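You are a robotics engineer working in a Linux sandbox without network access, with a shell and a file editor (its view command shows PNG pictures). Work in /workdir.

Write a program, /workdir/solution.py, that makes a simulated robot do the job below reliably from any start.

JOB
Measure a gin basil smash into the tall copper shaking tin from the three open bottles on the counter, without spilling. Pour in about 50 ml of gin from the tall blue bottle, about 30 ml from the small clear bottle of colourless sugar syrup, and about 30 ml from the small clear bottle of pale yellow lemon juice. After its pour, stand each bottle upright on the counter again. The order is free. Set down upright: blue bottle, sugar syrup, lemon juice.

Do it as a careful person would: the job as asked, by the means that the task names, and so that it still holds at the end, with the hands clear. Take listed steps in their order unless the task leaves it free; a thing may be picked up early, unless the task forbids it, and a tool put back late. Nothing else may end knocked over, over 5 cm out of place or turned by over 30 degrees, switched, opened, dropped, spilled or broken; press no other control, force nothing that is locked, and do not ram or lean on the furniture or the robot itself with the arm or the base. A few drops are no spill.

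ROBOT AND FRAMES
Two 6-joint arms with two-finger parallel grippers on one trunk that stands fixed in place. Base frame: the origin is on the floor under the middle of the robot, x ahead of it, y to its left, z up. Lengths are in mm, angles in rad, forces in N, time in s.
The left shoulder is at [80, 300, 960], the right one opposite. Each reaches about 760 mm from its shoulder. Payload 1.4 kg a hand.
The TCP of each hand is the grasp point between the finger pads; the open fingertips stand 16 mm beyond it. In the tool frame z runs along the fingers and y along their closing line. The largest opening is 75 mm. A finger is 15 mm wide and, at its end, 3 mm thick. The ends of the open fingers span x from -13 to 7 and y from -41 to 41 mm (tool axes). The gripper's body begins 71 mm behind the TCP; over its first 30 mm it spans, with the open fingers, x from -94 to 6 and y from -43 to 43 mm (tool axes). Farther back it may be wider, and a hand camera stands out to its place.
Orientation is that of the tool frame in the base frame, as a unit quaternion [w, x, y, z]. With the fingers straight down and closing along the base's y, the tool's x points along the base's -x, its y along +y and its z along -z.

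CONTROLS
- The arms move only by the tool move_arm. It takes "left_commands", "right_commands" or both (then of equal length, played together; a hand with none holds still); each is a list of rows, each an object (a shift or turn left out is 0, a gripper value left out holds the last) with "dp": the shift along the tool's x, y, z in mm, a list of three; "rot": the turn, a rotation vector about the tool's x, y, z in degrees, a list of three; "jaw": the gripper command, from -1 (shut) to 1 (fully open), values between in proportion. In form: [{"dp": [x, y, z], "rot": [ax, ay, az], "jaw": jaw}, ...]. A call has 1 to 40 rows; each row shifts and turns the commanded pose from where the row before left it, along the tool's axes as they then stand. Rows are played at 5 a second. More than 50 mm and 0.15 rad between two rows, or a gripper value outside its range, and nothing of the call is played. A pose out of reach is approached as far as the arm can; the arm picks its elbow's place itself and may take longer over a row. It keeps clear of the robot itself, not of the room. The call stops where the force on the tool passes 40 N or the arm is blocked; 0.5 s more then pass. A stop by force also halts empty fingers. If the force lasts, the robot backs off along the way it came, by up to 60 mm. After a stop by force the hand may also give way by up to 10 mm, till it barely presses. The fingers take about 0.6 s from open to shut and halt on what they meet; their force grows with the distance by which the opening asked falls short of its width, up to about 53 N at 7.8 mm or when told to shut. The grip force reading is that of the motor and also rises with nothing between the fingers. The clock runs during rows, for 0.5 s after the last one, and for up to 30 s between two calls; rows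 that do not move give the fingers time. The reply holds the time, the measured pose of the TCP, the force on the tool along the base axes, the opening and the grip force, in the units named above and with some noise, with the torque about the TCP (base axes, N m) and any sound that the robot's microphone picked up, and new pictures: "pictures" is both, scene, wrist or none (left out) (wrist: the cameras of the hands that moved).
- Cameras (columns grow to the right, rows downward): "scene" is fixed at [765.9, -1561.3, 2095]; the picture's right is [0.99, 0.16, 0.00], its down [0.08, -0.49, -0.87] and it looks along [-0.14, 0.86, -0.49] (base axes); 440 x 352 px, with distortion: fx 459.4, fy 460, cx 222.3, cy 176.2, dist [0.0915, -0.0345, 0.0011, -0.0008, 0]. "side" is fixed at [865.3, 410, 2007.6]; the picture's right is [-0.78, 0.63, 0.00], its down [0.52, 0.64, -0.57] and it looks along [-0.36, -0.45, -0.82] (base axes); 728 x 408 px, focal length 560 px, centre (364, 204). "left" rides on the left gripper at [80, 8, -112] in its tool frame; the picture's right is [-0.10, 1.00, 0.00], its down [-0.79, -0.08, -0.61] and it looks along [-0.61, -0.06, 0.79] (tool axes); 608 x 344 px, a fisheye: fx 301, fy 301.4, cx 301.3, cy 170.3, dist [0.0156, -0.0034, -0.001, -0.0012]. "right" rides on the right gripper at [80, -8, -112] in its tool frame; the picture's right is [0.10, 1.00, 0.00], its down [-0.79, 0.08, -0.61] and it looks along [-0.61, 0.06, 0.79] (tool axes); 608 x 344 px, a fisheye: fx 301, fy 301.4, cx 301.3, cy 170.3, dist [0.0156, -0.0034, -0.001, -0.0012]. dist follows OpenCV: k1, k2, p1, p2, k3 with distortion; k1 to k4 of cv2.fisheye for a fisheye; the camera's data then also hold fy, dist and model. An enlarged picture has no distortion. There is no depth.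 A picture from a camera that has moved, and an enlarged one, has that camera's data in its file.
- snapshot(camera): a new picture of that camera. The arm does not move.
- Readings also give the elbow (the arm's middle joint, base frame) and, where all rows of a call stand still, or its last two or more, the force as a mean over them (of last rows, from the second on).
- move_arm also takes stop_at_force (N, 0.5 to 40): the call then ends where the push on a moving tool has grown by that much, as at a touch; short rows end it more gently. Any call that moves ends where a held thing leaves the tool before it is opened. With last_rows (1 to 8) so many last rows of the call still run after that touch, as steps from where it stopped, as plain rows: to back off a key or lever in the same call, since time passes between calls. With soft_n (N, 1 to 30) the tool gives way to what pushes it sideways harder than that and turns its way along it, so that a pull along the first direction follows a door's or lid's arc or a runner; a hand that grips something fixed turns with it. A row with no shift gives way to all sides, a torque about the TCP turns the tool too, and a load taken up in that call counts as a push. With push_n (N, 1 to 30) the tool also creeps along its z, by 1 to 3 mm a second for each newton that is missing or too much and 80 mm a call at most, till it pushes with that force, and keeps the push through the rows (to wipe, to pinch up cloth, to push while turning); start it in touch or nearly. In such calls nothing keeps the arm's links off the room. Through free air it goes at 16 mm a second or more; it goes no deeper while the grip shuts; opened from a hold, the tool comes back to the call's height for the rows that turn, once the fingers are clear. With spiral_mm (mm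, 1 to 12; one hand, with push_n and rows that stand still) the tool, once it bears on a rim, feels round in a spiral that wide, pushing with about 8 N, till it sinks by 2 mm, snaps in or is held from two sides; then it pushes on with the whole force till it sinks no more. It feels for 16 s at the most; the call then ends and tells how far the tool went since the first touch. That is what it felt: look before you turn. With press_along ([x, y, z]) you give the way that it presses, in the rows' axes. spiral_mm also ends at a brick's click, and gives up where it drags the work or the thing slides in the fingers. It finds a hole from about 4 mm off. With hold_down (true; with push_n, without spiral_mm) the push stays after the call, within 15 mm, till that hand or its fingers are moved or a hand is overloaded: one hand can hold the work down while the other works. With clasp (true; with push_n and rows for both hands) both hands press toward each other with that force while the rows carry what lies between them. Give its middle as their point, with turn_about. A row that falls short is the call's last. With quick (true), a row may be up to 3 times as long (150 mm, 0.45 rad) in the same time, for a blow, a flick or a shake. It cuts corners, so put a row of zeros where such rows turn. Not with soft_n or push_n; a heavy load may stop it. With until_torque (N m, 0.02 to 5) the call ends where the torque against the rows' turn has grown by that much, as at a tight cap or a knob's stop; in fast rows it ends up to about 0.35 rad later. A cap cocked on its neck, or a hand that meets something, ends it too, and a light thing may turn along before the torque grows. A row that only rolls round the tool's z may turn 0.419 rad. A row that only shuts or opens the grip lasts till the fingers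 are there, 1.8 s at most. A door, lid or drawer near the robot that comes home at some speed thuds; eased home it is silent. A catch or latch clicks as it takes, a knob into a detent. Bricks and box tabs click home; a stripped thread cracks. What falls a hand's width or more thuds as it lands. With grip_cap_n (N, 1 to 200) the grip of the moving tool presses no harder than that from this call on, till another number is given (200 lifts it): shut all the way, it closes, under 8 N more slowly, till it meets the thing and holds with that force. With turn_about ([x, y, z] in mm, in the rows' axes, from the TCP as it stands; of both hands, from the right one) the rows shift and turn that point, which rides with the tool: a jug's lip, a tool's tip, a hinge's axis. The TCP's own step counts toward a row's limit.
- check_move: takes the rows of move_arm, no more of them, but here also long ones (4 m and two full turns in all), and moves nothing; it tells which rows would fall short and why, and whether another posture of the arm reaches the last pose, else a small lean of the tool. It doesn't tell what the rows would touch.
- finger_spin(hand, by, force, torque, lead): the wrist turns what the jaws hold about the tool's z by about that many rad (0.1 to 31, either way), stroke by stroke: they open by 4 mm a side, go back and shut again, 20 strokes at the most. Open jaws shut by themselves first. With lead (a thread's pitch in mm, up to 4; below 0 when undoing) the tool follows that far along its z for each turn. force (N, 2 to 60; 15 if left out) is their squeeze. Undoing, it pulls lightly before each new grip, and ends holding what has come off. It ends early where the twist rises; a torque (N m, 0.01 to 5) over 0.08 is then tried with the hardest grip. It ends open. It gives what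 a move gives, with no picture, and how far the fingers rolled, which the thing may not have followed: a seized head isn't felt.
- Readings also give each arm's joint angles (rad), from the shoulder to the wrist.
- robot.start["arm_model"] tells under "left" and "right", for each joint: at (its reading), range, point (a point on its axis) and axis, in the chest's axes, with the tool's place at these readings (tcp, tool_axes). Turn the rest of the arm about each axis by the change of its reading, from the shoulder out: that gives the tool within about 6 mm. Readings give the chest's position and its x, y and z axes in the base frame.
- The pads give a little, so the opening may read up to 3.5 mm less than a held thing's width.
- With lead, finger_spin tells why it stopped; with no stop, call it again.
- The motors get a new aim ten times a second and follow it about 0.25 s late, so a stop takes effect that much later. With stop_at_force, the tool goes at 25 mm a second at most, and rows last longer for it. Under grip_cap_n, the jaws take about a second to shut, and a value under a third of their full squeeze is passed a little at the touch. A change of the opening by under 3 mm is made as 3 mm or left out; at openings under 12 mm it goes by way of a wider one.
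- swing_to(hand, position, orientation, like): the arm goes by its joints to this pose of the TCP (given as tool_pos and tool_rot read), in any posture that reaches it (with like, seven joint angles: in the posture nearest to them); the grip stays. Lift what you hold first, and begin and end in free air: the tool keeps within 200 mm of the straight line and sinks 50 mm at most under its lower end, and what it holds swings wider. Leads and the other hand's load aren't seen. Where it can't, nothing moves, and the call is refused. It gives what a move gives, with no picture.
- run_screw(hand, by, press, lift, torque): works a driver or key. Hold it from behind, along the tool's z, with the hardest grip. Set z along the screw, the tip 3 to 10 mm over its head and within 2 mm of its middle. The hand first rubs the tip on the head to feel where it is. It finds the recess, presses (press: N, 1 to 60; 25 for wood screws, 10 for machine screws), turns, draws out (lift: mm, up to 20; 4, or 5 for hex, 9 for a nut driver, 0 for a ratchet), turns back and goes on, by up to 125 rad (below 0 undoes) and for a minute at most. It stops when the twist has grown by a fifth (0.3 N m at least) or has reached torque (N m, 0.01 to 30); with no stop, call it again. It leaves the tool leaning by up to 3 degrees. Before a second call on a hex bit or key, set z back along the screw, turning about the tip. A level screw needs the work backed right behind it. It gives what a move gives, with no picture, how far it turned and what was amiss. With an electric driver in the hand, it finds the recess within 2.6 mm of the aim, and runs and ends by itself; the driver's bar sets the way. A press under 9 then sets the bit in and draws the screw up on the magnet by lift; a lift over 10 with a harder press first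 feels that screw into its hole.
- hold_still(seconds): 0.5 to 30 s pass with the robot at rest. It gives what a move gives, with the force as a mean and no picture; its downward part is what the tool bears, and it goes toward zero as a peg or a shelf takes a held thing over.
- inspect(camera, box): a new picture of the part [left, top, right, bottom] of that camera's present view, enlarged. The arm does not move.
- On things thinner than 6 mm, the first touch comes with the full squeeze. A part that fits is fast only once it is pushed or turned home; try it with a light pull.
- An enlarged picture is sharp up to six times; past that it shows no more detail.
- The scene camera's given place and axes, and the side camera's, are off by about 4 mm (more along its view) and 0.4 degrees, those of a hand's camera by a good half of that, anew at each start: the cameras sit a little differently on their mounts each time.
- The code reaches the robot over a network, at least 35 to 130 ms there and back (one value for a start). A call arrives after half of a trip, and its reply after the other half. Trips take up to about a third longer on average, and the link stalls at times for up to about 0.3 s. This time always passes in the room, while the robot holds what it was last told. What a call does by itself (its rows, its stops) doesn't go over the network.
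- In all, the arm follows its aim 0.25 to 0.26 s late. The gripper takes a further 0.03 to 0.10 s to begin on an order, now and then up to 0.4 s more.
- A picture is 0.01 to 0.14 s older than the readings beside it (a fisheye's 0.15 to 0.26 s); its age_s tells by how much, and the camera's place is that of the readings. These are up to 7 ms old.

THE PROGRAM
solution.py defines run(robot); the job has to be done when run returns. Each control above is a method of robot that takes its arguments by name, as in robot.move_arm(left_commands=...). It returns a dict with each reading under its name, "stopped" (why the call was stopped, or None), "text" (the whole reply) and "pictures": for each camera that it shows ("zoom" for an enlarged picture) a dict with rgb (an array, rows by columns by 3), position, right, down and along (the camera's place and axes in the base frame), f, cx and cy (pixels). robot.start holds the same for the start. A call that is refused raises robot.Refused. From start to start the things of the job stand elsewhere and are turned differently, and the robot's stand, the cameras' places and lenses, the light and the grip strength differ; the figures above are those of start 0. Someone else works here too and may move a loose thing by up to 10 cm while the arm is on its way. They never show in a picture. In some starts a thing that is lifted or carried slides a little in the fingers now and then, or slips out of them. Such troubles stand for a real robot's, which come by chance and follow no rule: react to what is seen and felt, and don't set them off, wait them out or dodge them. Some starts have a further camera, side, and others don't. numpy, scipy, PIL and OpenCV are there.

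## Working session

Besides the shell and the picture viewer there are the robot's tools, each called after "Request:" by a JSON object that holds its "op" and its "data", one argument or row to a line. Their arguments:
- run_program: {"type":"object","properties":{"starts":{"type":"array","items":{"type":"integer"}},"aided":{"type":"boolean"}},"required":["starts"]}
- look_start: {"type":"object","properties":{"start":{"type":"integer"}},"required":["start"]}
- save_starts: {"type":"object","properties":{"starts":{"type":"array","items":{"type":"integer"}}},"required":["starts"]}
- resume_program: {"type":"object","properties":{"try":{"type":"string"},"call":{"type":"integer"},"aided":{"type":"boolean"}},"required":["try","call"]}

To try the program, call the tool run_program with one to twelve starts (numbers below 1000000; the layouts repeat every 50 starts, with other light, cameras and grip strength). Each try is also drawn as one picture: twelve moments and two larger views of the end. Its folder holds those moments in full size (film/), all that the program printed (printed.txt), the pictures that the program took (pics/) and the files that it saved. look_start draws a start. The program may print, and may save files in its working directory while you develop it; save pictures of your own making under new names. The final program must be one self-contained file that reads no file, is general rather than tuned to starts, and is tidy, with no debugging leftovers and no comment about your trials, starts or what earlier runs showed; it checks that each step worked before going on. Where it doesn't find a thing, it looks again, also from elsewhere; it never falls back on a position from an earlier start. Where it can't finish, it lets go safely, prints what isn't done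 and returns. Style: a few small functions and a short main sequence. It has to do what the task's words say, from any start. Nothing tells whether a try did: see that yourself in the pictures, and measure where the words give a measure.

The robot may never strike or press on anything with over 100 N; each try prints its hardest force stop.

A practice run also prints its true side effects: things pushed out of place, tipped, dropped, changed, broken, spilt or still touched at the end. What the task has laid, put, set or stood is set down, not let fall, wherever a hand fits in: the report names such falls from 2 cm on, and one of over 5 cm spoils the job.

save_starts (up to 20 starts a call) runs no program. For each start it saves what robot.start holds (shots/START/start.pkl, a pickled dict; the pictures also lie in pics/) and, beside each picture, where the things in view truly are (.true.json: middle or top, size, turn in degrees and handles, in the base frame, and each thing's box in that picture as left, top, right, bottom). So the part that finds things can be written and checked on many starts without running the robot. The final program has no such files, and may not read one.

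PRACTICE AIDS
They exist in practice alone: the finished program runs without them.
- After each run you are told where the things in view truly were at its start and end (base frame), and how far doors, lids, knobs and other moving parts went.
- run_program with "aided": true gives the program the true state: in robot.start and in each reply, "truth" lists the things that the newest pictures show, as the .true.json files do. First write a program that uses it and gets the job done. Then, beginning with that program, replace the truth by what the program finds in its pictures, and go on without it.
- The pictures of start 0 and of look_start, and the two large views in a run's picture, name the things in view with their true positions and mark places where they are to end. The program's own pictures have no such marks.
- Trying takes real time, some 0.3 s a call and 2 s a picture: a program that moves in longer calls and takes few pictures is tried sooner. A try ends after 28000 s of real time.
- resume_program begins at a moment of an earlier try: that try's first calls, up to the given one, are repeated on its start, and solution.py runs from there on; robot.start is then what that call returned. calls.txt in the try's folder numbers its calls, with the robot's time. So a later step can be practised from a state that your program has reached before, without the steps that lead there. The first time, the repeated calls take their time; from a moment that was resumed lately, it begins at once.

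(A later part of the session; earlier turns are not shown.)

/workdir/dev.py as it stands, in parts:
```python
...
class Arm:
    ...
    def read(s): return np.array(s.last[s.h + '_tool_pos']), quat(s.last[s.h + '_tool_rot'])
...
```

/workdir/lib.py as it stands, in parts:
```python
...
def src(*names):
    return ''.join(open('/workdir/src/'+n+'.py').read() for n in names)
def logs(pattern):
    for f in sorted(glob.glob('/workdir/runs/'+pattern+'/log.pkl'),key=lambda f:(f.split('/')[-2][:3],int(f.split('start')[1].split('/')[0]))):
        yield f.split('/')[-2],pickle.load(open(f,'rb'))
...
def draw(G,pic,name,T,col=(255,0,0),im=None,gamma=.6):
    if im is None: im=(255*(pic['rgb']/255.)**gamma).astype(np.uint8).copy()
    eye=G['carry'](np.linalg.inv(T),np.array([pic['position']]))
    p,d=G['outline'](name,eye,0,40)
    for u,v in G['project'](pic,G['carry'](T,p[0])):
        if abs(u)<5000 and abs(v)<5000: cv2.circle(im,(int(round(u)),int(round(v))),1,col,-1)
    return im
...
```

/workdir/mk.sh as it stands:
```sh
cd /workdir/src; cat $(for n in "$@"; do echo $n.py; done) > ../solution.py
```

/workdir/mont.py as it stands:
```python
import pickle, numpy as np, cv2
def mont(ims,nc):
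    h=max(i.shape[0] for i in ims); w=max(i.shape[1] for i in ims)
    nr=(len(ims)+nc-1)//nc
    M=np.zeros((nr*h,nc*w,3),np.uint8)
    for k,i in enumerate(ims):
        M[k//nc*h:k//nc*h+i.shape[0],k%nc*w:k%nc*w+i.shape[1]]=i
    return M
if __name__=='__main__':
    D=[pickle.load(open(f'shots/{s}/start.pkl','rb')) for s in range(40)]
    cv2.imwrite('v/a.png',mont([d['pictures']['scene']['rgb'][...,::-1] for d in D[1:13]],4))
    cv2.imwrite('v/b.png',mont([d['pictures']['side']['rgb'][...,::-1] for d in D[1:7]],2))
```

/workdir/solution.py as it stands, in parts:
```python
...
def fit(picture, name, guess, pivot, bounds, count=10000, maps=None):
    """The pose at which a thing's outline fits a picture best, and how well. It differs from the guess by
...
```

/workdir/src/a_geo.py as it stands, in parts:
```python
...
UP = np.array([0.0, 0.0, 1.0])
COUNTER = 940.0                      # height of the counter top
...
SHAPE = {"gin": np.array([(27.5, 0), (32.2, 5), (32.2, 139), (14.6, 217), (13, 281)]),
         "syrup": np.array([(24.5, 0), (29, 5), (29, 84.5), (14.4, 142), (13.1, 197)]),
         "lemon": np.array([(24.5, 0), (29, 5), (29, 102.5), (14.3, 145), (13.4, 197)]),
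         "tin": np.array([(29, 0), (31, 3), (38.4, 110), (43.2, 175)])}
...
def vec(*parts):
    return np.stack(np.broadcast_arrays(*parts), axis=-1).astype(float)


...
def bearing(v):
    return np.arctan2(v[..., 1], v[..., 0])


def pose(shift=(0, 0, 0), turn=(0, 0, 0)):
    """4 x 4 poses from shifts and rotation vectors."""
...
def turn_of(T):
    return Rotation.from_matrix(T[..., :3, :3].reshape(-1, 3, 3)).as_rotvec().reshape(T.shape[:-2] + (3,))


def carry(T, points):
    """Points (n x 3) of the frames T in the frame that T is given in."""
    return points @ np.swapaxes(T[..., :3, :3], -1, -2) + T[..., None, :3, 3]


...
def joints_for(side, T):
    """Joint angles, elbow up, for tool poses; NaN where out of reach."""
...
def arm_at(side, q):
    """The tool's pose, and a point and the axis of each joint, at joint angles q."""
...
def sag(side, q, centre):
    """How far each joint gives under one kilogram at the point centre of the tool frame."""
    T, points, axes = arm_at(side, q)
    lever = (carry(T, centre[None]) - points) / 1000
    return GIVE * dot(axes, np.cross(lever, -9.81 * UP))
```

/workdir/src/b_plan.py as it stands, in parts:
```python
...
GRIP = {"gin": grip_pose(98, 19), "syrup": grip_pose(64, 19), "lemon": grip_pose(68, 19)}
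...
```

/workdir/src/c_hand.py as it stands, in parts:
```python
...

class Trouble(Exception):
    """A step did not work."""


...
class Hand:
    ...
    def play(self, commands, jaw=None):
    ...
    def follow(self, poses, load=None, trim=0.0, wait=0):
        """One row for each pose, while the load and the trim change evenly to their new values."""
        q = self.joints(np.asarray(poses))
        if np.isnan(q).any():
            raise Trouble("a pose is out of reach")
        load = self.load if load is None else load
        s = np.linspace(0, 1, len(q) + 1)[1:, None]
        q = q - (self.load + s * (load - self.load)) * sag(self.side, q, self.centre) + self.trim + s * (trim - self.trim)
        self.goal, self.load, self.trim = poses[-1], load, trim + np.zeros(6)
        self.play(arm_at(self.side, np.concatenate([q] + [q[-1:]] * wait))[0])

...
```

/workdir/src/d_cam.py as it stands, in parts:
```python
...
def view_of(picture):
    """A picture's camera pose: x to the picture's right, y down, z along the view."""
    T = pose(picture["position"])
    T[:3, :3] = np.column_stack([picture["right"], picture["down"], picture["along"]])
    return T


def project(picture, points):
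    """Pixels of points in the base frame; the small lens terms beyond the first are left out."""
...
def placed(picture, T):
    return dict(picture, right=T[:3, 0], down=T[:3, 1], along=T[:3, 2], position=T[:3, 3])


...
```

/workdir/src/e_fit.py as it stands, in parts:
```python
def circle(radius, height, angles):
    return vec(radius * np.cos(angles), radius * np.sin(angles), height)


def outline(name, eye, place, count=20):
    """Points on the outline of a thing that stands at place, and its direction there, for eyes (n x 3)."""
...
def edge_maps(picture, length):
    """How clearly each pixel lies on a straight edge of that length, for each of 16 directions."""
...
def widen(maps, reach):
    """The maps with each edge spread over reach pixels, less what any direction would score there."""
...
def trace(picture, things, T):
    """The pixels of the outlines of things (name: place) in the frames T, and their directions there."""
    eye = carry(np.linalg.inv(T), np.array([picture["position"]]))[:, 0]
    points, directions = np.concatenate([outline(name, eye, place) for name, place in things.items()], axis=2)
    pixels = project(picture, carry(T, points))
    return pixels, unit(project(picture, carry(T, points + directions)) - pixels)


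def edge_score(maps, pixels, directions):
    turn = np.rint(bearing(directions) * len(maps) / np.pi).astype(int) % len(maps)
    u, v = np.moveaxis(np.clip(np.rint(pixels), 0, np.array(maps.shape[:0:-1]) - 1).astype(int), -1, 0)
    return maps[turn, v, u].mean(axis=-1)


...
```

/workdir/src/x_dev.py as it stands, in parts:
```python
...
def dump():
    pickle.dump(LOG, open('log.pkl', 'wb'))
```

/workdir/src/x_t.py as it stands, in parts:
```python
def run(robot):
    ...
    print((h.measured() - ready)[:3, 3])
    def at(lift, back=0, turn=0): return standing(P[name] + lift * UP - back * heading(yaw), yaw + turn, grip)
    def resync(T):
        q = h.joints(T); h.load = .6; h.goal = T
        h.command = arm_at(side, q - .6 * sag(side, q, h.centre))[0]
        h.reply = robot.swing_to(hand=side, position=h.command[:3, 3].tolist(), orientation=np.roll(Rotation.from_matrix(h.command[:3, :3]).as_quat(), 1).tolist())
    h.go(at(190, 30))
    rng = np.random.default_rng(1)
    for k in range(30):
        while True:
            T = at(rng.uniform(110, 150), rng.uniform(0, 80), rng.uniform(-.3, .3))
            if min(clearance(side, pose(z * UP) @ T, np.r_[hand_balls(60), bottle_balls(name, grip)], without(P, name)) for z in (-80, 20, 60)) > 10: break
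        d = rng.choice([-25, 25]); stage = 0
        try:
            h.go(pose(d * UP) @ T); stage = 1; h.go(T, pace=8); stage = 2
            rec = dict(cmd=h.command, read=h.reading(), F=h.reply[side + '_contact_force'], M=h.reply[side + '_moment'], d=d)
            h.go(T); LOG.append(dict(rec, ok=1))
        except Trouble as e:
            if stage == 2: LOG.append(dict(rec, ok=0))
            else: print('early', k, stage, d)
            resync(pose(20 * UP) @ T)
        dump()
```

View /workdir/v/a.png

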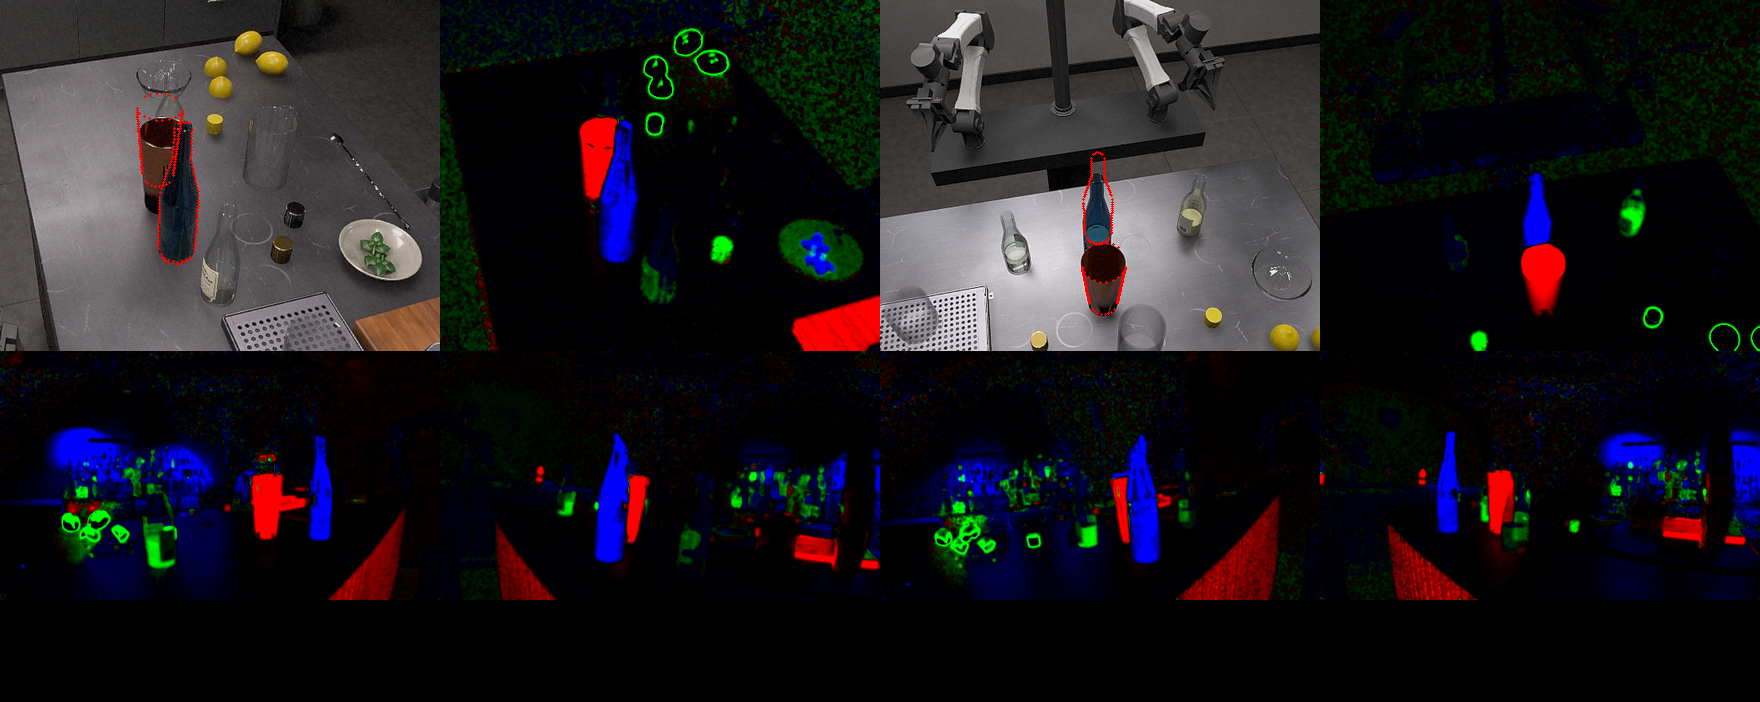

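```bash
cd /workdir && cat > src/f_find.py <<'E'


# ---------------------------------------------------------------- finding the things

GRID = vec(*np.meshgrid(np.arange(330, 860, 4), np.arange(-420, 420, 4)), COUNTER).reshape(-1, 3)


def tints(picture):
    """How much each pixel has the colour of the gin bottle, of copper and of lemon juice."""
    colour = cv2.GaussianBlur(np.log(picture["rgb"].astype(np.float32) + 10), (0, 0), 1)
    red, yellow = [c - np.median(c) for c in np.moveaxis(-np.diff(colour, axis=2), 2, 0)]
    tint = {"gin": -red, "tin": red - np.abs(yellow - 0.6 * red) / 2, "lemon": np.minimum(yellow - 1.5 * np.abs(red), 1.2 - yellow)}
    return {name: np.clip(t / 0.36, 0, 1) for name, t in tint.items()}


def painted(picture):
    """The picture with only the gin bottle's and the tin's colours left."""
    tint = tints(picture)
    return dict(picture, rgb=100 * np.clip(3 * np.dstack([tint["tin"], 0 * tint["tin"], tint["gin"]]) - 1, 0, 1))


def covered(picture, places):
    """The pixels that the things at places fill."""
    mask = np.zeros(picture["rgb"].shape[:2], np.uint8)
    for name, place in places.items():
        rings = [circle(r + 5, h, np.linspace(0, 6, 22)) + place for r, h in SHAPE[name]]
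        for pair in zip(rings, rings[1:]):
            cv2.fillConvexPoly(mask, cv2.convexHull(project(picture, np.concatenate(pair)).astype(np.int32)), 1)
    return mask > 0


def evidence(picture, name, known):
    """For each place of the grid, how well a picture shows the thing there, apart from the known things."""
    clear, taken = name in ("lemon", "syrup"), covered(picture, known)
    T = pose(GRID, vec(0, 0, bearing(GRID - picture["position"])))
    maps = widen(edge_maps(picture if clear else painted(picture), 3), 1)
    edges = edge_score(np.where(taken, 0.15, maps), *trace(picture, {name: 0}, T))
    points = vec(*np.meshgrid(-18, [-15, -5, 5, 15], np.linspace(12, 50 if clear else 170, 6))).reshape(-1, 3)
    u, v = np.moveaxis(project(picture, carry(T, points)).astype(np.float32), 2, 0)
    tint = cv2.remap(np.where(taken, 0.3, tints(picture)["lemon" if clear else name]), u, v, cv2.INTER_NEAREST).mean(axis=1)
    return edges, tint
E
cat > t3.py <<'E'
from lib import *
import time
from multiprocessing import Pool
cv2.setNumThreads(1)
exec(src('a_geo','b_plan','c_hand','d_cam','e_fit','f_find'))
def job(a):
    n,L=a
    V={(e.get('cam') or e['side']+str(e['k'])):e['pic'] for e in L}
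    P={k:np.array(L[-1]['true'][k]['centre'][:2]+[940]) for k in SHAPE}
    known={}; s=n[4:]
    for k in ('gin','tin'):
        E_,C=evidence(V['scene'],k,{}); S=E_+.3*C; i=np.argmax(S); known[k]=GRID[i]
        s+=' %s %.2f/%.2f %s'%(k,S[i],S[np.linalg.norm(GRID-GRID[i],axis=1)>30].max(),(known[k]-P[k])[:2])
    for c,pic in V.items():
        if c=='scene': continue
        F=pose(known['tin']); face=vec(0,0,bearing(known['tin']-pic['position']))
        b=np.array([25,25,16,7,9,2.]) if c!='side' else np.array([25,25,8,1,1,.5])
        B,sc=fit(painted(pic),{k:v-known['tin'] for k,v in known.items()},F,pose(pic['position'],face),b)
        reg=placed(pic,F@np.linalg.inv(B)@view_of(pic)); V[c]=reg
        R=pose(turn=np.cross(B[:3,2],UP))[:3,:3]; own=pic['position']+R@(B[:3,3]-pic['position'])
        err=[np.linalg.norm(project(reg,P[k]-P['tin']+known['tin']+50*UP)-project(reg,P[k]-P['tin']+known['tin']+50*UP)) for k in P]
        s+=' | %s %.2f (%3d %3d)'%(c,sc,*(own-P['tin'])[:2])
    print(s,flush=True)
    return n,(V,P,known)
OUT=dict(Pool(2).map(job,list(logs('023*'))))
pickle.dump(OUT,open('reg.pkl','wb'))
E
export OMP_NUM_THREADS=1 OPENBLAS_NUM_THREADS=1; time python3 t3.py
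```

```text
start0 gin 0.65/0.47 [8. 0.] tin 0.87/0.71 [5. 7.] | left0 0.30 ( 11 -22) | left1 0.39 ( -6  -6) | right0 0.36 (  6   2) | right1 0.43 ( -7   2) | side 0.28 ( -4   2)
start6 gin 0.91/0.67 [-11.   6.] tin 0.84/0.66 [-6. 12.] | left0 0.19 (  6  -8) | left1 0.35 (  1  -1) | right0 0.47 ( -3  19) | right1 0.34 ( -2  -1) | side 0.26 (  1  14)
start1 gin 0.76/0.54 [ 9. 15.] tin 0.78/0.66 [ 8. 12.] | left0 0.33 ( -9 -19) | left1 0.38 (-12  -5) | right0 0.26 ( 12   5) | right1 0.26 ( 10  16) | side 0.31 (  5   5)
start7 gin 0.88/0.65 [-1.  2.] tin 0.78/0.65 [2. 8.] | left0 0.23 (  1   8) | left1 0.23 (  7 -13) | right0 0.44 (  0   9) | right1 0.42 (  1   9) | side 0.25 ( -2   3)
start9 gin 0.71/0.51 [-1. -4.] tin 0.83/0.64 [-1.  4.] | left0 0.31 (  0   4) | left1 0.33 (  8  -7) | right0 0.40 ( -8  -7) | right1 0.40 (  5  -8) | side 0.31 (  4   5)
start11 gin 0.76/0.53 [-2.  5.] tin 0.79/0.67 [-1.  7.] | left0 0.38 ( 12   7) | left1 0.34 (  8   0) | right0 0.41 (  8   7) | right1 0.34 (  8   7) | side 0.37 ( -1   8)
start10 gin 0.73/0.47 [ 1. 10.] tin 0.50/0.49 [22. 99.] | left0 0.14 ( 47  94) | left1 0.21 ( 37  81) | right0 0.16 ( 33  79) | right1 0.19 ( 30  93) | side 0.19 ( 13  98)
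start12 gin 0.77/0.42 [-6. -3.] tin 0.86/0.65 [-7. -2.] | left0 0.41 ( -3   1) | left1 0.40 ( -3   4) | right0 0.15 ( -9  17) | right1 0.24 (  6   6) | side 0.30 (  1  -5)
start15 gin 0.71/0.51 [ 2. -1.] tin 0.67/0.45 [-8.  9.] | left0 0.30 (  4 -15) | left1 0.25 (-17 -23) | right0 0.29 (-11 -11) | right1 0.20 ( -5 -16) | side 0.28 (-16   8)
start13 gin 0.67/0.51 [-2.  5.] tin 0.83/0.60 [-3.  4.] | left0 0.43 (  4   6) | left1 0.52 (  6  -8) | right0 0.32 ( -6   9) | right1 0.40 ( -4  10) | side 0.37 (  3   5)
start16 gin 0.70/0.46 [-3.  3.] tin 0.82/0.51 [-1.  5.] | left0 0.34 (  4   4) | left1 0.41 ( -2   1) | right0 0.36 (  4   4) | right1 0.41 (  0  -3) | side 0.53 (  2   2)
start14 gin 0.57/0.54 [7. 1.] tin 0.70/0.44 [-10.   6.] | left0 0.22 (  4  -5) | left1 0.32 (-17  -3) | right0 0.30 (-23  20) | right1 0.30 (-38   7) | side 0.27 (  6  -6)
real	1m36.833s
user	2m50.394s
sys	0m15.915s
```

```bash
cd /workdir && cat > src/f_find.py <<'E'


# ---------------------------------------------------------------- finding the things

GRID = vec(*np.meshgrid(np.arange(330, 860, 4), np.arange(-420, 420, 4)), COUNTER).reshape(-1, 3)
TINTED = {"gin": (0, 281), "tin": (30, 175), "lemon": (0, 55)}      # the heights between which a thing has its colour


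def tints(picture):
    """How much each pixel has the colour of the gin bottle, of copper and of lemon juice."""
    colour = cv2.GaussianBlur(np.log(picture["rgb"].astype(np.float32) + 10), (0, 0), 1)
    red, yellow = [c - np.median(c) for c in np.moveaxis(-np.diff(colour, axis=2), 2, 0)]
    tint = {"gin": -red, "tin": red - np.abs(yellow - 0.6 * red) / 2, "lemon": np.minimum(yellow - 1.5 * np.abs(red), 1.2 - yellow)}
    return {name: np.clip(t / 0.3 - 0.2, 0, 1) for name, t in tint.items()}


def tint_score(picture, name, pixels):
    """How well the thing's colour fills these outlines, and no more; where gin or tin hide it, half counts."""
    tint, heights = tints(picture), outline(name, np.array([[1000, 0, 1000]]), 0)[0][0, :, 2]
    pixels = pixels[:, (heights >= TINTED[name][0]) & (heights <= TINTED[name][1])].astype(np.float32)
    centre = pixels.mean(axis=1, keepdims=True)
    def mean(image, scale):
        return cv2.remap(image, centre + scale * (pixels - centre), None, cv2.INTER_NEAREST).mean(axis=1)
    filled = np.maximum(tint[name], np.maximum(tint["gin"], tint["tin"]) / 2)
    return (mean(filled, 0.45) + mean(filled, 0.85)) / 2 - mean(tint[name], 1.3)


def covered(picture, places):
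    """The pixels that the things at places fill."""
    mask = np.zeros(picture["rgb"].shape[:2], np.uint8)
    for name, place in places.items():
        rings = [circle(r + 5, h, np.linspace(0, 6, 22)) + place for r, h in SHAPE[name]]
        for pair in zip(rings, rings[1:]):
            cv2.fillConvexPoly(mask, cv2.convexHull(project(picture, np.concatenate(pair)).astype(np.int32)), 1)
    return mask > 0


def evidence(picture, name, known):
    """For each place of the grid, how well a picture shows the thing there, apart from the known things."""
    pixels, directions = trace(picture, {name: 0}, pose(GRID))
    edges = edge_score(np.where(covered(picture, known), 0.15, widen(edge_maps(picture, 3), 1)), pixels, directions)
    return edges, tint_score(picture, name if name in TINTED else "lemon", pixels)
E
sed -i 's/S=E_+.3\*C/S=E_+.8*C/; s/fit(painted(pic),/fit(pic,/' t3.py; export OMP_NUM_THREADS=1 OPENBLAS_NUM_THREADS=1; time python3 t3.py
```

```text
start6 gin 1.32/1.07 [-11.   6.] tin 1.13/0.90 [-10.   8.] | left0 0.22 (  1   0) | left1 0.37 ( -4   0) | right0 0.38 ( -5  16) | right1 0.33 ( -4  -2) | side 0.51 (  0   5)
start0 gin 1.12/0.86 [8. 0.] tin 1.29/1.07 [9. 3.] | left0 0.31 (  2 -22) | left1 0.34 ( -1  -5) | right0 0.35 (  7   6) | right1 0.39 (  5  10) | side 0.58 ( -6  -7)
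start1 gin 1.07/0.83 [ 9. 19.] tin 1.23/0.96 [ 8. 12.] | left0 0.27 (-16 -13) | left1 0.41 (-13  -7) | right0 0.23 (  2   5) | right1 0.27 (  0   0) | side 0.57 (  5  14)
start7 gin 1.29/1.02 [-1.  2.] tin 1.24/0.95 [2. 4.] | left0 0.27 ( -4  10) | left1 0.26 ( -3  -4) | right0 0.38 (  8  15) | right1 0.35 (  1   7) | side 0.55 ( -1 -11)
start9 gin 1.06/0.88 [-1.  0.] tin 1.27/0.88 [-1.  4.] | left0 0.34 (  7   1) | left1 0.32 (  8  -9) | right0 0.35 ( -1  -8) | right1 0.39 (  7 -10) | side 0.44 (  3   0)
start11 gin 1.14/0.89 [-2.  1.] tin 1.12/0.88 [-1.  3.] | left0 0.40 ( 12   4) | left1 0.35 ( 12  -5) | right0 0.31 (  7   6) | right1 0.27 (  6  -1) | side 0.47 ( -1  15)
start10 gin 1.15/0.82 [1. 6.] tin 1.01/0.87 [-2.  7.] | left0 0.37 (  9  14) | left1 0.35 (  5  -1) | right0 0.37 ( 13  -6) | right1 0.40 (  7   8) | side 0.50 ( -3   3)
start12 gin 1.29/0.80 [-6. -7.] tin 1.23/0.85 [-7. -2.] | left0 0.37 ( -2   0) | left1 0.37 ( -1   7) | right0 0.21 ( -3  21) | right1 0.24 ( -2   3) | side 0.55 ( -5   2)
start13 gin 1.03/0.83 [-2.  5.] tin 1.22/0.86 [-3.  8.] | left0 0.44 (  9   2) | left1 0.42 ( 10  -9) | right0 0.30 ( -2  15) | right1 0.37 (  1  19) | side 0.47 (  4  10)
start15 gin 1.09/0.81 [ 6. -1.] tin 1.26/0.81 [4. 1.] | left0 0.35 ( -5 -12) | left1 0.36 (-17 -10) | right0 0.31 (  2  -8) | right1 0.31 (  1  -7) | side 0.58 ( -1   5)
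start14 gin 1.07/0.84 [7. 1.] tin 1.28/0.87 [6. 2.] | left0 0.30 (  1   8) | left1 0.34 ( -7  -3) | right0 0.26 ( -2  35) | right1 0.34 (-18  19) | side 0.46 (  4   5)
start16 gin 1.06/0.81 [ 1. -1.] tin 1.24/0.93 [-1.  1.] | left0 0.35 (  3  -2) | left1 0.39 ( -4  -5) | right0 0.36 ( -3   0) | right1 0.35 ( -2  -1) | side 0.50 ( -2  -7)
real	1m28.514s
user	2m37.499s
sys	0m13.763s
```

```bash
cd /workdir && cat > t2.py <<'E'
from lib import *
from multiprocessing import Pool
cv2.setNumThreads(1)
exec(src('a_geo','b_plan','c_hand','d_cam','e_fit','f_find'))
O=pickle.load(open('reg.pkl','rb'))
def job(n):
    V,P,known=O[n]; known=dict(known); off=(known['tin']-P['tin']+known['gin']-P['gin'])/2; R={}
    for k in('lemon','syrup'):
        R[k]={c:np.float32(evidence(V[c],k,known)) for c in V}; known[k]=P[k]+off
    return n,(R,known)
pickle.dump(dict(Pool(2).map(job,O)),open('ev.pkl','wb'))
E
cat > t5.py <<'E'
from lib import *
exec(src('a_geo','b_plan','c_hand','d_cam','e_fit','f_find'))
EV=pickle.load(open('ev.pkl','rb')); shp=(210,133)
def spread(m,r): return cv2.dilate(np.float32(m).reshape(shp),cv2.getStructuringElement(cv2.MORPH_ELLIPSE,(2*r+1,)*2)).ravel()
for n,(R,known) in EV.items():
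  s=n[4:].ljust(8)
  for k in R:
    d=np.linalg.norm(GRID-known[k],axis=1); free=np.min([np.linalg.norm(GRID-known[j],axis=1) for j in known if j!=k and (j!='syrup')],axis=0)>60
    w=.5 if k=='lemon' else 0
    M={c:R[k][c][0]+w*R[k][c][1] for c in R[k]}
    s+=' '+k[0]+':'
    for c in('scene','left1','right1'): s+=' %.2f/%.2f'%(M[c][d<16].max(),M[c][(d>40)&free].max())
    for cs in(('scene','left1','right1'),):
        S=sum(spread(M[c],2)+.1*M[c] for c in cs); i=np.argmax(np.where(d<40,S,-9)); j=np.argmax(np.where((d>40)&free,S,-9)); s+=' S %.2f/%.2f e%2d f%3d|'%(S[i],S[j],d[i],d[j])
  print(s)
E
export OMP_NUM_THREADS=1 OPENBLAS_NUM_THREADS=1; time python3 t2.py; python3 t5.py
```

```text
start0   l: 0.66/0.44 0.42/0.52 0.46/0.40 S 1.61/0.98 e 2 f227| s: 0.46/0.29 0.17/0.23 0.29/0.23 S 0.97/0.58 e 3 f345|
start1   l: 0.80/0.57 0.56/0.41 0.48/0.43 S 2.01/1.33 e 1 f569| s: 0.29/0.38 0.16/0.23 0.32/0.22 S 0.84/0.72 e 5 f235|
start6   l: 0.61/0.43 0.55/0.40 0.76/0.61 S 2.08/1.17 e 7 f 47| s: 0.28/0.18 0.21/0.24 0.30/0.27 S 0.86/0.60 e 4 f497|
start7   l: 0.47/0.42 0.55/0.43 0.56/0.50 S 1.71/1.28 e 4 f 40| s: 0.36/0.25 0.17/0.21 0.28/0.24 S 0.87/0.61 e 0 f 42|
start9   l: 0.63/0.51 0.53/0.41 0.46/0.40 S 1.77/1.09 e 5 f390| s: 0.54/0.29 0.20/0.29 0.25/0.34 S 1.07/0.68 e 5 f338|
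start10  l: 0.42/0.50 0.48/0.40 0.41/0.40 S 1.44/1.25 e 2 f191| s: 0.50/0.24 0.19/0.28 0.31/0.28 S 1.10/0.66 e 0 f 43|
start11  l: 0.67/0.40 0.53/0.40 0.50/0.40 S 1.87/1.02 e 4 f321| s: 0.27/0.26 0.15/0.25 0.26/0.24 S 0.76/0.60 e 8 f337|
start12  l: 0.74/0.59 0.47/0.40 0.46/0.43 S 1.76/1.16 e 2 f108| s: 0.60/0.31 0.30/0.30 0.17/0.24 S 1.17/0.59 e 0 f219|
start13  l: 0.80/0.49 0.58/0.44 0.38/0.42 S 1.90/1.30 e 1 f294| s: 0.26/0.24 0.16/0.26 0.28/0.31 S 0.77/0.62 e 0 f227|
start14  l: 0.63/0.59 0.59/0.39 0.50/0.52 S 1.81/1.18 e 1 f425| s: 0.63/0.23 0.22/0.35 0.26/0.22 S 1.23/0.65 e 4 f233|
start15  l: 0.69/0.57 0.66/0.43 0.38/0.40 S 1.89/1.25 e 0 f384| s: 0.57/0.26 0.22/0.23 0.34/0.25 S 1.24/0.61 e 2 f285|
start16  l: 0.73/0.46 0.48/0.40 0.51/0.44 S 1.88/1.20 e 7 f405| s: 0.44/0.24 0.16/0.23 0.38/0.32 S 1.08/0.70 e 2 f316|
real	1m39.683s
user	2m52.421s
sys	0m20.257s
```

```bash
cd /workdir && cat > t5.py <<'E'
from lib import *
exec(src('a_geo','b_plan','c_hand','d_cam','e_fit','f_find'))
EV=pickle.load(open('ev.pkl','rb')); shp=(210,133)
def spread(m,r): return cv2.dilate(np.float32(m).reshape(shp),cv2.getStructuringElement(cv2.MORPH_ELLIPSE,(2*r+1,)*2)).ravel()
np.set_printoptions(precision=2)
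for k,opts in(('lemon',[(.5,1),(.3,1),(.5,.6),(.8,.5)]),('syrup',[(0,1),(.5,.3),(.3,.3),(.5,.2)])):
 for cs in(('scene','left1','right1'),('scene','left0','right0','left1','right1'),('scene','side','left1','right1')):
  for w,cl in opts:
   for r in (2,):
    out=[]
    for n,(R,known) in EV.items():
        d=np.linalg.norm(GRID-known[k],axis=1); free=np.min([np.linalg.norm(GRID-known[j],axis=1) for j in known if j!=k and (j!='syrup')],axis=0)>60
        M={c:R[k][c][0]+w*np.minimum(R[k][c][1],cl) for c in cs}
        S=sum(spread(M[c],r)+.1*M[c] for c in cs); out.append(S[d<20].max()-S[(d>40)&free].max())
    print(k,len(cs),w,cl,r,np.sort(out)[:6],np.mean(out).round(2))
E
python3 t5.py
```

```text
lemon 3 0.5 1 2 [0.19 0.43 0.6  0.6  0.63 0.63] 0.63
lemon 3 0.3 1 2 [-0.    0.32  0.36  0.38  0.39  0.4 ] 0.42
lemon 3 0.5 0.6 2 [0.19 0.43 0.6  0.6  0.62 0.63] 0.62
lemon 3 0.8 0.5 2 [0.18 0.43 0.53 0.57 0.64 0.71] 0.7
lemon 5 0.5 1 2 [1.01 1.05 1.08 1.16 1.21 1.31] 1.32
lemon 5 0.3 1 2 [0.71 0.75 0.84 0.86 0.94 0.96] 0.96
lemon 5 0.5 0.6 2 [1.01 1.05 1.07 1.15 1.21 1.24] 1.31
lemon 5 0.8 0.5 2 [1.04 1.09 1.11 1.17 1.43 1.45] 1.46
lemon 4 0.5 1 2 [0.49 0.62 0.67 0.75 0.78 0.81] 0.87
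lemon 4 0.3 1 2 [0.15 0.3  0.37 0.41 0.43 0.48] 0.53
lemon 4 0.5 0.6 2 [0.49 0.62 0.66 0.74 0.75 0.78] 0.84
lemon 4 0.8 0.5 2 [0.58 0.85 0.92 0.96 0.98 1.02] 1.07
syrup 3 0 1 2 [0.12 0.15 0.15 0.25 0.27 0.38] 0.36
syrup 3 0.5 0.3 2 [-0.05 -0.01 -0.    0.01  0.12  0.17] 0.17
syrup 3 0.3 0.3 2 [0.07 0.12 0.12 0.19 0.24 0.31] 0.3
syrup 3 0.5 0.2 2 [0.04 0.09 0.1  0.15 0.21 0.28] 0.27
syrup 5 0 1 2 [0.2  0.26 0.4  0.4  0.44 0.49] 0.5
syrup 5 0.5 0.3 2 [0.   0.1  0.11 0.15 0.18 0.21] 0.22
syrup 5 0.3 0.3 2 [0.15 0.32 0.33 0.34 0.35 0.4 ] 0.4
syrup 5 0.5 0.2 2 [0.17 0.27 0.27 0.28 0.32 0.36] 0.36
syrup 4 0 1 2 [0.34 0.36 0.41 0.41 0.66 0.74] 0.7
syrup 4 0.5 0.3 2 [0.   0.1  0.22 0.34 0.34 0.41] 0.44
syrup 4 0.3 0.3 2 [0.2  0.29 0.38 0.4  0.41 0.58] 0.6
syrup 4 0.5 0.2 2 [0.17 0.26 0.36 0.39 0.43 0.56] 0.57
```

```bash
cd /workdir && cat > t1.py <<'E'
from lib import *
exec(src('a_geo','b_plan'))
for pat,side in (('021*','left'),('022*','right')):
  L=list(logs(pat))[0][1]; R=[]
  for e in L:
    q=joints_for(side,e['read']); dq=np.degrees(q-joints_for(side,e['cmd']))
    c=carry(GRIP['gin'],vec(0,0,[100]))[0]
    R.append((dq[3],*dq,*np.degrees(.6*sag(side,q,c))[[1,2,3]],np.degrees(q[3]),np.degrees(q[4]),e['d'],e['ok']))
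  R=np.array(sorted(R)); 
  for r in R[-16:]: print(' '.join('%5.1f'%x for x in r[1:-2]),'down' if r[-2]>0 else 'up  ','' if r[-1] else 'BLOCK')
  print()
E
python3 t1.py
```

```text
  0.0   0.9   2.3   6.0  -0.2  -0.3   1.4   2.2   7.4  21.5  91.5 up   
  0.1   1.2   2.0   6.0   0.3  -0.3   1.5   2.0   7.2  35.2  74.9 up   
 -0.1   1.7   2.0   6.2  -0.7  -0.4   1.7   2.1   7.1  29.9 108.1 down 
 -0.0   2.0   1.0   6.2  -1.2  -0.4   1.4   2.1   6.6  25.3 121.6 down 
  0.2   2.1   1.3   6.3  -0.8   0.3   1.7   2.0   6.5  27.1 123.1 down 
  0.1   2.7   0.7   6.5  -1.1   0.4   1.9   2.1   6.2  18.5 127.4 down 
 -0.1   2.3   1.5   6.6  -1.3  -0.5   1.9   2.0   6.9  32.3 114.5 down 
 -0.0   2.3   1.2   6.6  -1.0  -0.3   1.8   2.2   6.9  15.4 113.1 down 
 -0.1   1.9   1.1   6.6  -1.1  -0.4   1.4   2.1   7.0  31.5 111.5 down 
  0.1   1.7   1.2   6.8  -0.3  -0.3   1.4   2.2   7.2  22.3 106.1 down 
  0.2   2.2   1.4   7.1   0.5   0.4   1.8   2.1   7.3  33.9  82.5 down 
  0.6   1.6   1.0   7.1   0.2   0.5   1.3   2.1   7.1  29.0 109.4 down 
 -0.4   2.9   0.5   7.3  -0.3  -0.4   1.8   2.2   7.1  17.2  75.0 down 
  0.3   2.4   0.9   7.5   0.8   0.2   1.8   2.2   7.0  19.7  70.4 down 
 -0.2   3.0   0.6   7.5  -0.5  -0.3   2.0   2.1   7.3  27.1  89.8 down BLOCK
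  0.3   2.8   0.6   7.5   1.1   0.1   2.0   2.1   6.9  20.9  69.2 down 

  0.3   3.2   1.4   7.4   0.9   0.4   2.2   2.2   7.0  21.7  73.0 down 
 -0.1   2.9   2.2   7.4  -0.1  -0.0   2.2   2.2   7.2  20.8  89.9 down 
 -0.1   2.9   1.6   7.5  -0.7  -0.3   2.1   2.2   7.0  17.0 106.0 down 
 -0.1   2.9   1.9   7.5  -0.1  -0.4   2.1   2.2   7.2  13.7  89.5 down 
 -0.2   3.2   1.5   7.6  -0.7  -0.3   2.2   2.2   7.0  17.8 105.6 down 
 -0.0   3.1   1.7   7.6  -0.3   0.1   2.2   2.2   7.1  19.1 104.1 down 
 -0.1   2.8   1.2   7.7  -0.7  -0.0   2.1   2.2   6.9  15.4 109.6 down 
 -0.1   3.2   1.3   7.7  -0.1  -0.1   2.3   2.2   7.2  17.0  96.0 down 
  0.0   3.0   1.7   7.8   0.0  -0.3   2.3   2.2   7.2  13.2  91.9 down BLOCK
  0.1   3.1   1.4   7.9   0.2   0.2   2.3   2.2   7.2  15.8  98.5 down BLOCK
  0.2   3.5   1.0   7.9   0.7   0.0   2.2   2.2   7.1  18.3  75.2 down 
  0.2   3.4   0.8   8.0   0.7  -0.1   2.3   2.2   7.1  17.8  75.8 down 
  0.2   3.3   0.8   8.0  -0.2   0.2   2.3   2.2   7.0  17.9 106.5 down 
  0.2   2.7   1.0   8.2   0.7   0.3   2.2   2.2   7.2  15.0  81.5 down 
  0.2   3.4   0.4   8.3   0.3   0.1   2.3   2.2   7.3  15.0  93.9 down BLOCK
  0.1   3.1   1.1   8.3   0.3  -0.3   2.2   2.2   7.1  20.4  78.3 down 
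```

```bash
cd /workdir && python3 - <<'E'
s=open('src/c_hand.py').read()
s=s.replace('''        self.play(arm_at(self.side, np.concatenate([q] + [q[-1:]] * wait))[0])''','''        if load > HEAVY:
            q = np.concatenate([q - s * NOD, q[-1:] - np.array([[1], [0.5], [0]]) * NOD])
        self.play(arm_at(self.side, np.concatenate([q] + [q[-1:]] * wait))[0])''')
s=s.replace('''class Trouble''','''# A heavy load's last move is a nod of the wrist: the joint's friction then helps to carry it, instead of adding to it.
HEAVY, NOD = 0.45, np.array([0, 0, 0, 0.05, 0, 0])


class Trouble''')
open('src/c_hand.py','w').write(s)
s=open('src/x_t.py').read()
s=s.replace("rng.uniform(-.3, .3)","rng.uniform(-.12, .12)").replace("d = rng.choice([-25, 25])","d = 25").replace("range(30)","range(20)")
open('src/x_t.py','w').write(s)
E
sh mk.sh a_geo b_plan c_hand d_cam e_fit x_dev x_t
```

```text
(no output)
```

Request:
{"op": "resume_program", "data": {
  "try": "015_start7",
  "call": 17
}}

```text
start 7: the program ran to its end; ended at 147 s after 64 calls; force stops 0; side effects: gin f8 is still touched; picture: runs/024_start7/film.png
truly, at the start (base frame, mm): gin bottle middle [479.0, 122.0, 1080.0], turned -92.0 degrees; copper tin middle [608.0, 32.0, 1028.0], turned 84.0 degrees; mixing counter top [740.0, -450.0, 940.0], turned -90.0 degrees; sugar syrup bottle middle [514.0, -119.0, 1038.0], turned 84.0 degrees; lemon juice bottle middle [657.0, 150.0, 1038.0], turned -2.0 degrees; spring strainer middle [500.0, -802.0, 950.0], turned -90.0 degrees
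truly, at the end (base frame, mm): gin bottle middle [439.0, 80.0, 1189.0], turned -107.0 degrees; copper tin middle [608.0, 32.0, 1028.0], turned 84.0 degrees; mixing counter top [740.0, -450.0, 940.0], turned -90.0 degrees; sugar syrup bottle middle [514.0, -119.0, 1038.0], turned 84.0 degrees; lemon juice bottle middle [657.0, 150.0, 1038.0], turned -2.0 degrees; mixing glass middle [840.0, 75.0, 1014.0], turned -90.0 degrees; lemon juice bottle cap middle [800.0, 250.0, 955.0], turned -90.0 degrees; sugar syrup bottle cap middle [780.0, -120.0, 958.0], turned -90.0 degrees
[-0.8  1.6  6.1]
```

```bash
cd /workdir && sed -i "s/(('021\*','left'),('022\*','right'))/(('024*','right'),)/" t1.py && python3 t1.py
```

```text
  0.0   2.7   2.6   6.0  -0.1  -0.0   2.3   2.2   7.3  11.3  90.7 down 
 -0.1   2.6   2.7   6.0   0.1   0.0   2.3   2.2   7.3  16.3  85.5 down 
  0.0   2.6   2.1   6.0   0.1  -0.1   2.1   2.2   7.3  18.0  90.7 down 
  0.1   2.1   2.3   6.2   0.1  -0.1   2.2   2.2   7.3  12.8  84.5 down 
  0.2   2.9   2.1   6.2   0.5   0.0   2.3   2.2   7.3  14.5  81.7 down 
 -0.0   2.1   3.0   6.2   0.2  -0.0   2.1   2.2   7.3  17.8  87.3 down 
  0.1   2.6   2.4   6.2   0.3   0.1   2.2   2.2   7.3  11.4  83.9 down 
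 -0.3   2.5   2.5   6.3  -0.3  -0.0   2.2   2.2   7.3  17.0  93.8 down 
  0.3   3.2   1.8   6.3   0.5  -0.1   2.4   2.2   7.3  13.0  91.9 down 
 -0.2   2.8   1.9   6.3  -0.3  -0.0   2.2   2.2   7.3  20.0  89.0 down 
  0.2   2.5   1.5   6.5   0.2   0.1   2.2   2.2   7.4  10.7  89.5 down 
  0.2   3.0   2.0   6.5   0.0  -0.0   2.3   2.2   7.3  14.1  93.4 down 
 -0.0   2.7   2.1   6.6  -0.3  -0.1   2.1   2.2   7.3  15.0  96.4 down 
  0.1   2.7   1.9   6.6   0.0   0.0   2.2   2.2   7.3  13.7  93.7 down 
 -0.1   2.4   2.4   6.8   0.0  -0.0   2.2   2.2   7.3  12.0  86.6 down 
  0.3   3.2   1.4   6.9   0.4   0.0   2.4   2.2   7.3  15.7  85.9 down BLOCK
```

```bash
cd /workdir && cat > t1.py <<'E'
from lib import *
exec(src('a_geo','b_plan'))
R=[]
for pat,side in (('021*','left'),('022*','right'),('024*','right')):
  L=list(logs(pat))[0][1]
  for e in L:
    q=joints_for(side,e['read']); dq=np.degrees(q-joints_for(side,e['cmd']))
    D=np.linalg.inv(e['read'])@e['cmd']; lag=np.linalg.norm(D[:3,3]); rot=np.degrees(np.linalg.norm(turn_of(D)))
    if lag>55: R.append((int(pat[:3]),lag,rot,*dq[1:4],*e['F'],np.linalg.norm(e['F']),*(10*np.array(e['M'])),e['d'],e['ok']))
R=np.array(sorted(R))
for r in R:
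    if r[0]!=22 or r[1]>68: print(' '.join('%5.1f'%x for x in r[:-2]),'down' if r[-2]>0 else 'up  ','' if r[-1] else 'BLOCK')
E
python3 t1.py; grep -n -B2 -A3 swing runs/024_start7/calls.txt; grep -n -B3 -A1 swing runs/022_start7/calls.txt
```

```text
 21.0  55.1  10.8   2.2   1.4   7.1   5.4  -4.2   1.3   7.0   1.1   0.4  -0.5 down 
 21.0  57.8  11.1   2.8   0.6   7.5   5.7  -7.5   1.4   9.5   0.9   0.7  -0.6 down 
 21.0  59.6  11.1   3.0   0.6   7.5   3.4  -4.7   0.3   5.8   0.4   0.6   0.6 down BLOCK
 22.0  68.6  12.0   3.3   0.8   8.0   6.2   8.3   0.1  10.4  -0.5   0.4  -0.6 down 
 22.0  69.0  12.2   3.2   1.4   7.4   4.6   4.6  -2.1   6.8   0.2   0.3  -0.4 down 
 22.0  69.4  12.1   3.4   0.4   8.3   6.1   6.3   0.3   8.8  -0.8   0.5  -0.9 down BLOCK
 22.0  69.7  12.5   3.1   1.1   8.3   4.9   4.9  -0.9   7.0  -0.1   0.0   0.0 down 
 22.0  70.0  12.2   3.4   0.8   8.0   6.1   4.9  -1.6   8.0  -0.2   0.3  -0.4 down 
 22.0  70.5  12.3   3.2   1.5   7.6   4.8   4.8  -1.3   6.9  -0.8   0.1   0.1 down 
 22.0  71.1  12.4   3.5   1.0   7.9   7.3   6.7  -0.9   9.9  -0.2   0.4  -0.3 down 
 22.0  71.2  11.3   2.3   3.6   5.4  -2.4  -0.7  -8.4   8.8   1.4  -1.0  -0.3 up   
 22.0  71.2  12.4   3.4   1.5   7.3   6.5   6.2  -1.0   9.0  -0.7   0.1  -0.1 down 
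 22.0  71.3  12.4   3.1   1.7   7.6   3.5   5.5  -1.7   6.7  -0.2  -0.3  -0.4 down 
 22.0  71.5  12.2   3.2   1.3   7.7   8.4   9.7   1.2  12.9  -0.9   0.0  -0.2 down 
 22.0  72.2  12.4   2.9   1.9   7.5   6.6   5.6  -0.1   8.7  -0.7  -0.2   0.1 down 
 22.0  72.6  12.4   3.1   1.4   7.9   5.2   5.7  -1.2   7.8  -0.1   0.0  -0.4 down BLOCK
 22.0  73.8  12.5   2.9   2.2   7.4   4.7   4.8  -0.6   6.7   0.0   0.1   0.0 down 
 22.0  73.9  12.6   3.0   1.7   7.8   5.9   6.2  -1.5   8.7  -0.6   0.5   0.1 down BLOCK
 24.0  61.5  10.5   2.5   1.5   6.5   2.1   3.3  -2.9   4.9   1.0  -0.8  -0.5 down 
 24.0  63.1  10.6   2.1   2.3   6.2   3.8   4.1  -1.8   5.9   1.4  -0.9   0.0 down 
 24.0  65.1  10.8   2.6   2.1   6.0   2.2   2.2  -4.6   5.6   1.2  -0.9  -0.1 down 
 24.0  66.3  11.2   2.7   1.9   6.6   3.5   2.8  -4.4   6.3   0.7  -1.1   0.1 down 
 24.0  67.0  11.1   2.8   1.9   6.3   5.3   4.5  -0.9   7.0   0.4  -0.7   0.1 down 
 24.0  67.1  11.4   2.7   2.1   6.6   3.3   2.2  -4.3   5.8   1.1  -1.4   0.2 down 
 24.0  67.4  11.2   2.5   2.5   6.3  -0.8  -0.5  -7.9   8.0   1.9  -1.5   0.2 down 
 24.0  67.8  11.0   2.7   2.3   6.0   5.4   5.8  -3.3   8.6   2.0  -1.1   0.1 down 
 24.0  67.8  11.3   2.1   3.0   6.2  -0.2   1.3  -7.1   7.2   1.8  -1.6   0.2 down 
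 24.0  67.9  10.8   2.9   2.2   5.7  -2.4  -1.3  -9.0   9.4   1.8  -1.8  -0.4 down 
 24.0  68.5  11.2   2.0   3.2   6.0   3.4   4.0  -3.7   6.4   1.0  -1.1  -0.3 down BLOCK
 24.0  68.6  11.6   2.4   2.4   6.8   0.8   0.1  -7.9   7.9   1.5  -1.6   0.4 down 
 24.0  69.4  11.3   2.6   2.4   6.2   4.2   4.7  -5.0   8.0   0.8  -0.7  -0.3 down 
 24.0  69.7  11.2   2.9   2.1   6.2   3.2   3.3  -4.9   6.7   1.6  -1.1   0.2 down 
 24.0  70.4  11.2   2.5   3.0   5.7   0.5   2.2  -7.0   7.4   1.4  -1.5   0.0 down 
 24.0  70.5  11.5   3.2   1.4   6.9   5.1   4.6  -2.6   7.3   1.0  -0.6   0.0 down BLOCK
 24.0  70.6  11.2   2.7   2.6   6.0   5.3   5.9  -2.0   8.2   0.7  -1.5   0.2 down 
 24.0  71.0  11.4   2.6   2.7   6.0   3.1   2.3  -7.0   8.0   1.8  -1.5   0.5 down 
 24.0  71.9  11.4   3.2   1.8   6.3   3.2   4.8  -3.0   6.5   1.3  -1.1  -0.3 down 
 24.0  72.2  11.6   3.0   2.0   6.5   2.4   2.6  -5.4   6.5   1.4  -1.6  -0.3 down 
30-30 54.7 s move_arm
31-31 56.9 s move_arm
32:32 57.8 s swing_to
33-33 59.5 s move_arm
34-34 61.5 s move_arm
35-35 63.2 s move_arm
--
70-70 127.2 s move_arm
71-71 129.4 s move_arm
72:72 130.3 s swing_to
73-73 132.0 s move_arm
74-74 134.0 s move_arm
75-75 135.7 s move_arm
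35-35 55.5 s move_arm
36-36 56.9 s move_arm
37-37 58.5 s move_arm
38:38 59.4 s swing_to
39-39 60.6 s move_arm
--
56-56 82.5 s move_arm
57-57 83.9 s move_arm
58-58 85.9 s move_arm
59:59 86.8 s swing_to
60-60 87.9 s move_arm
61-61 90.0 s move_arm
62:62 90.9 s swing_to
63-63 92.8 s move_arm
--
72-72 105.2 s move_arm
73-73 106.7 s move_arm
74-74 108.2 s move_arm
75:75 109.2 s swing_to
76-76 110.4 s move_arm
77-77 111.9 s move_arm
78-78 113.4 s move_arm
79:79 114.4 s swing_to
80-80 115.4 s move_arm
```

```bash
cd /workdir && python3 - <<'E'
s=open('src/c_hand.py').read()
s=s.replace('''        if load > HEAVY:
            q = np.concatenate([q - s * NOD, q[-1:] - np.array([[1], [0.5], [0]]) * NOD])
''','')
s=s.replace('''# A heavy load's last move is a nod of the wrist: the joint's friction then helps to carry it, instead of adding to it.
HEAVY, NOD = 0.45, np.array([0, 0, 0, 0.05, 0, 0])


''','')
open('src/c_hand.py','w').write(s)
s=open('src/x_t.py').read()
s=s.replace("rng.uniform(-.12, .12)","rng.uniform(-.6, .6)").replace("d = 25","d = rng.choice([-25, 25])").replace("range(20)","range(36)")
s=s.replace("stage = 2\n","h.reply = robot.hold_still(seconds=4); stage = 2\n")
open('src/x_t.py','w').write(s)
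E
sh mk.sh a_geo b_plan c_hand d_cam e_fit x_dev x_t;  sed -i "s/(('021\*','left'),('022\*','right'),('024\*','right'))/(('025*','right'),)/; s/lag>55/lag>45/" t1.py
```

```text
(no output)
```

Request:
{"op": "resume_program", "data": {
  "try": "015_start7",
  "call": 17
}}

```text
start 7: the program ran to its end; ended at 337 s after 146 calls; force stops 0; side effects: gin f8 is still touched; picture: runs/025_start7/film.png
truly, at the start (base frame, mm): gin bottle middle [479.0, 122.0, 1080.0], turned -92.0 degrees; copper tin middle [608.0, 32.0, 1028.0], turned 84.0 degrees; mixing counter top [740.0, -450.0, 940.0], turned -90.0 degrees; sugar syrup bottle middle [514.0, -119.0, 1038.0], turned 84.0 degrees; lemon juice bottle middle [657.0, 150.0, 1038.0], turned -2.0 degrees; spring strainer middle [500.0, -802.0, 950.0], turned -90.0 degrees
truly, at the end (base frame, mm): gin bottle middle [431.0, 70.0, 1220.0], turned -94.0 degrees; copper tin middle [608.0, 32.0, 1028.0], turned 84.0 degrees; mixing counter top [740.0, -450.0, 940.0], turned -90.0 degrees; sugar syrup bottle middle [514.0, -119.0, 1038.0], turned 84.0 degrees; lemon juice bottle middle [657.0, 150.0, 1038.0], turned -2.0 degrees; mixing glass middle [840.0, 75.0, 1014.0], turned -90.0 degrees; sugar syrup bottle cap middle [780.0, -120.0, 958.0], turned -90.0 degrees
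[-0.8  1.6  6.1]
early 4 1 25
early 5 1 25
early 28 1 25
```

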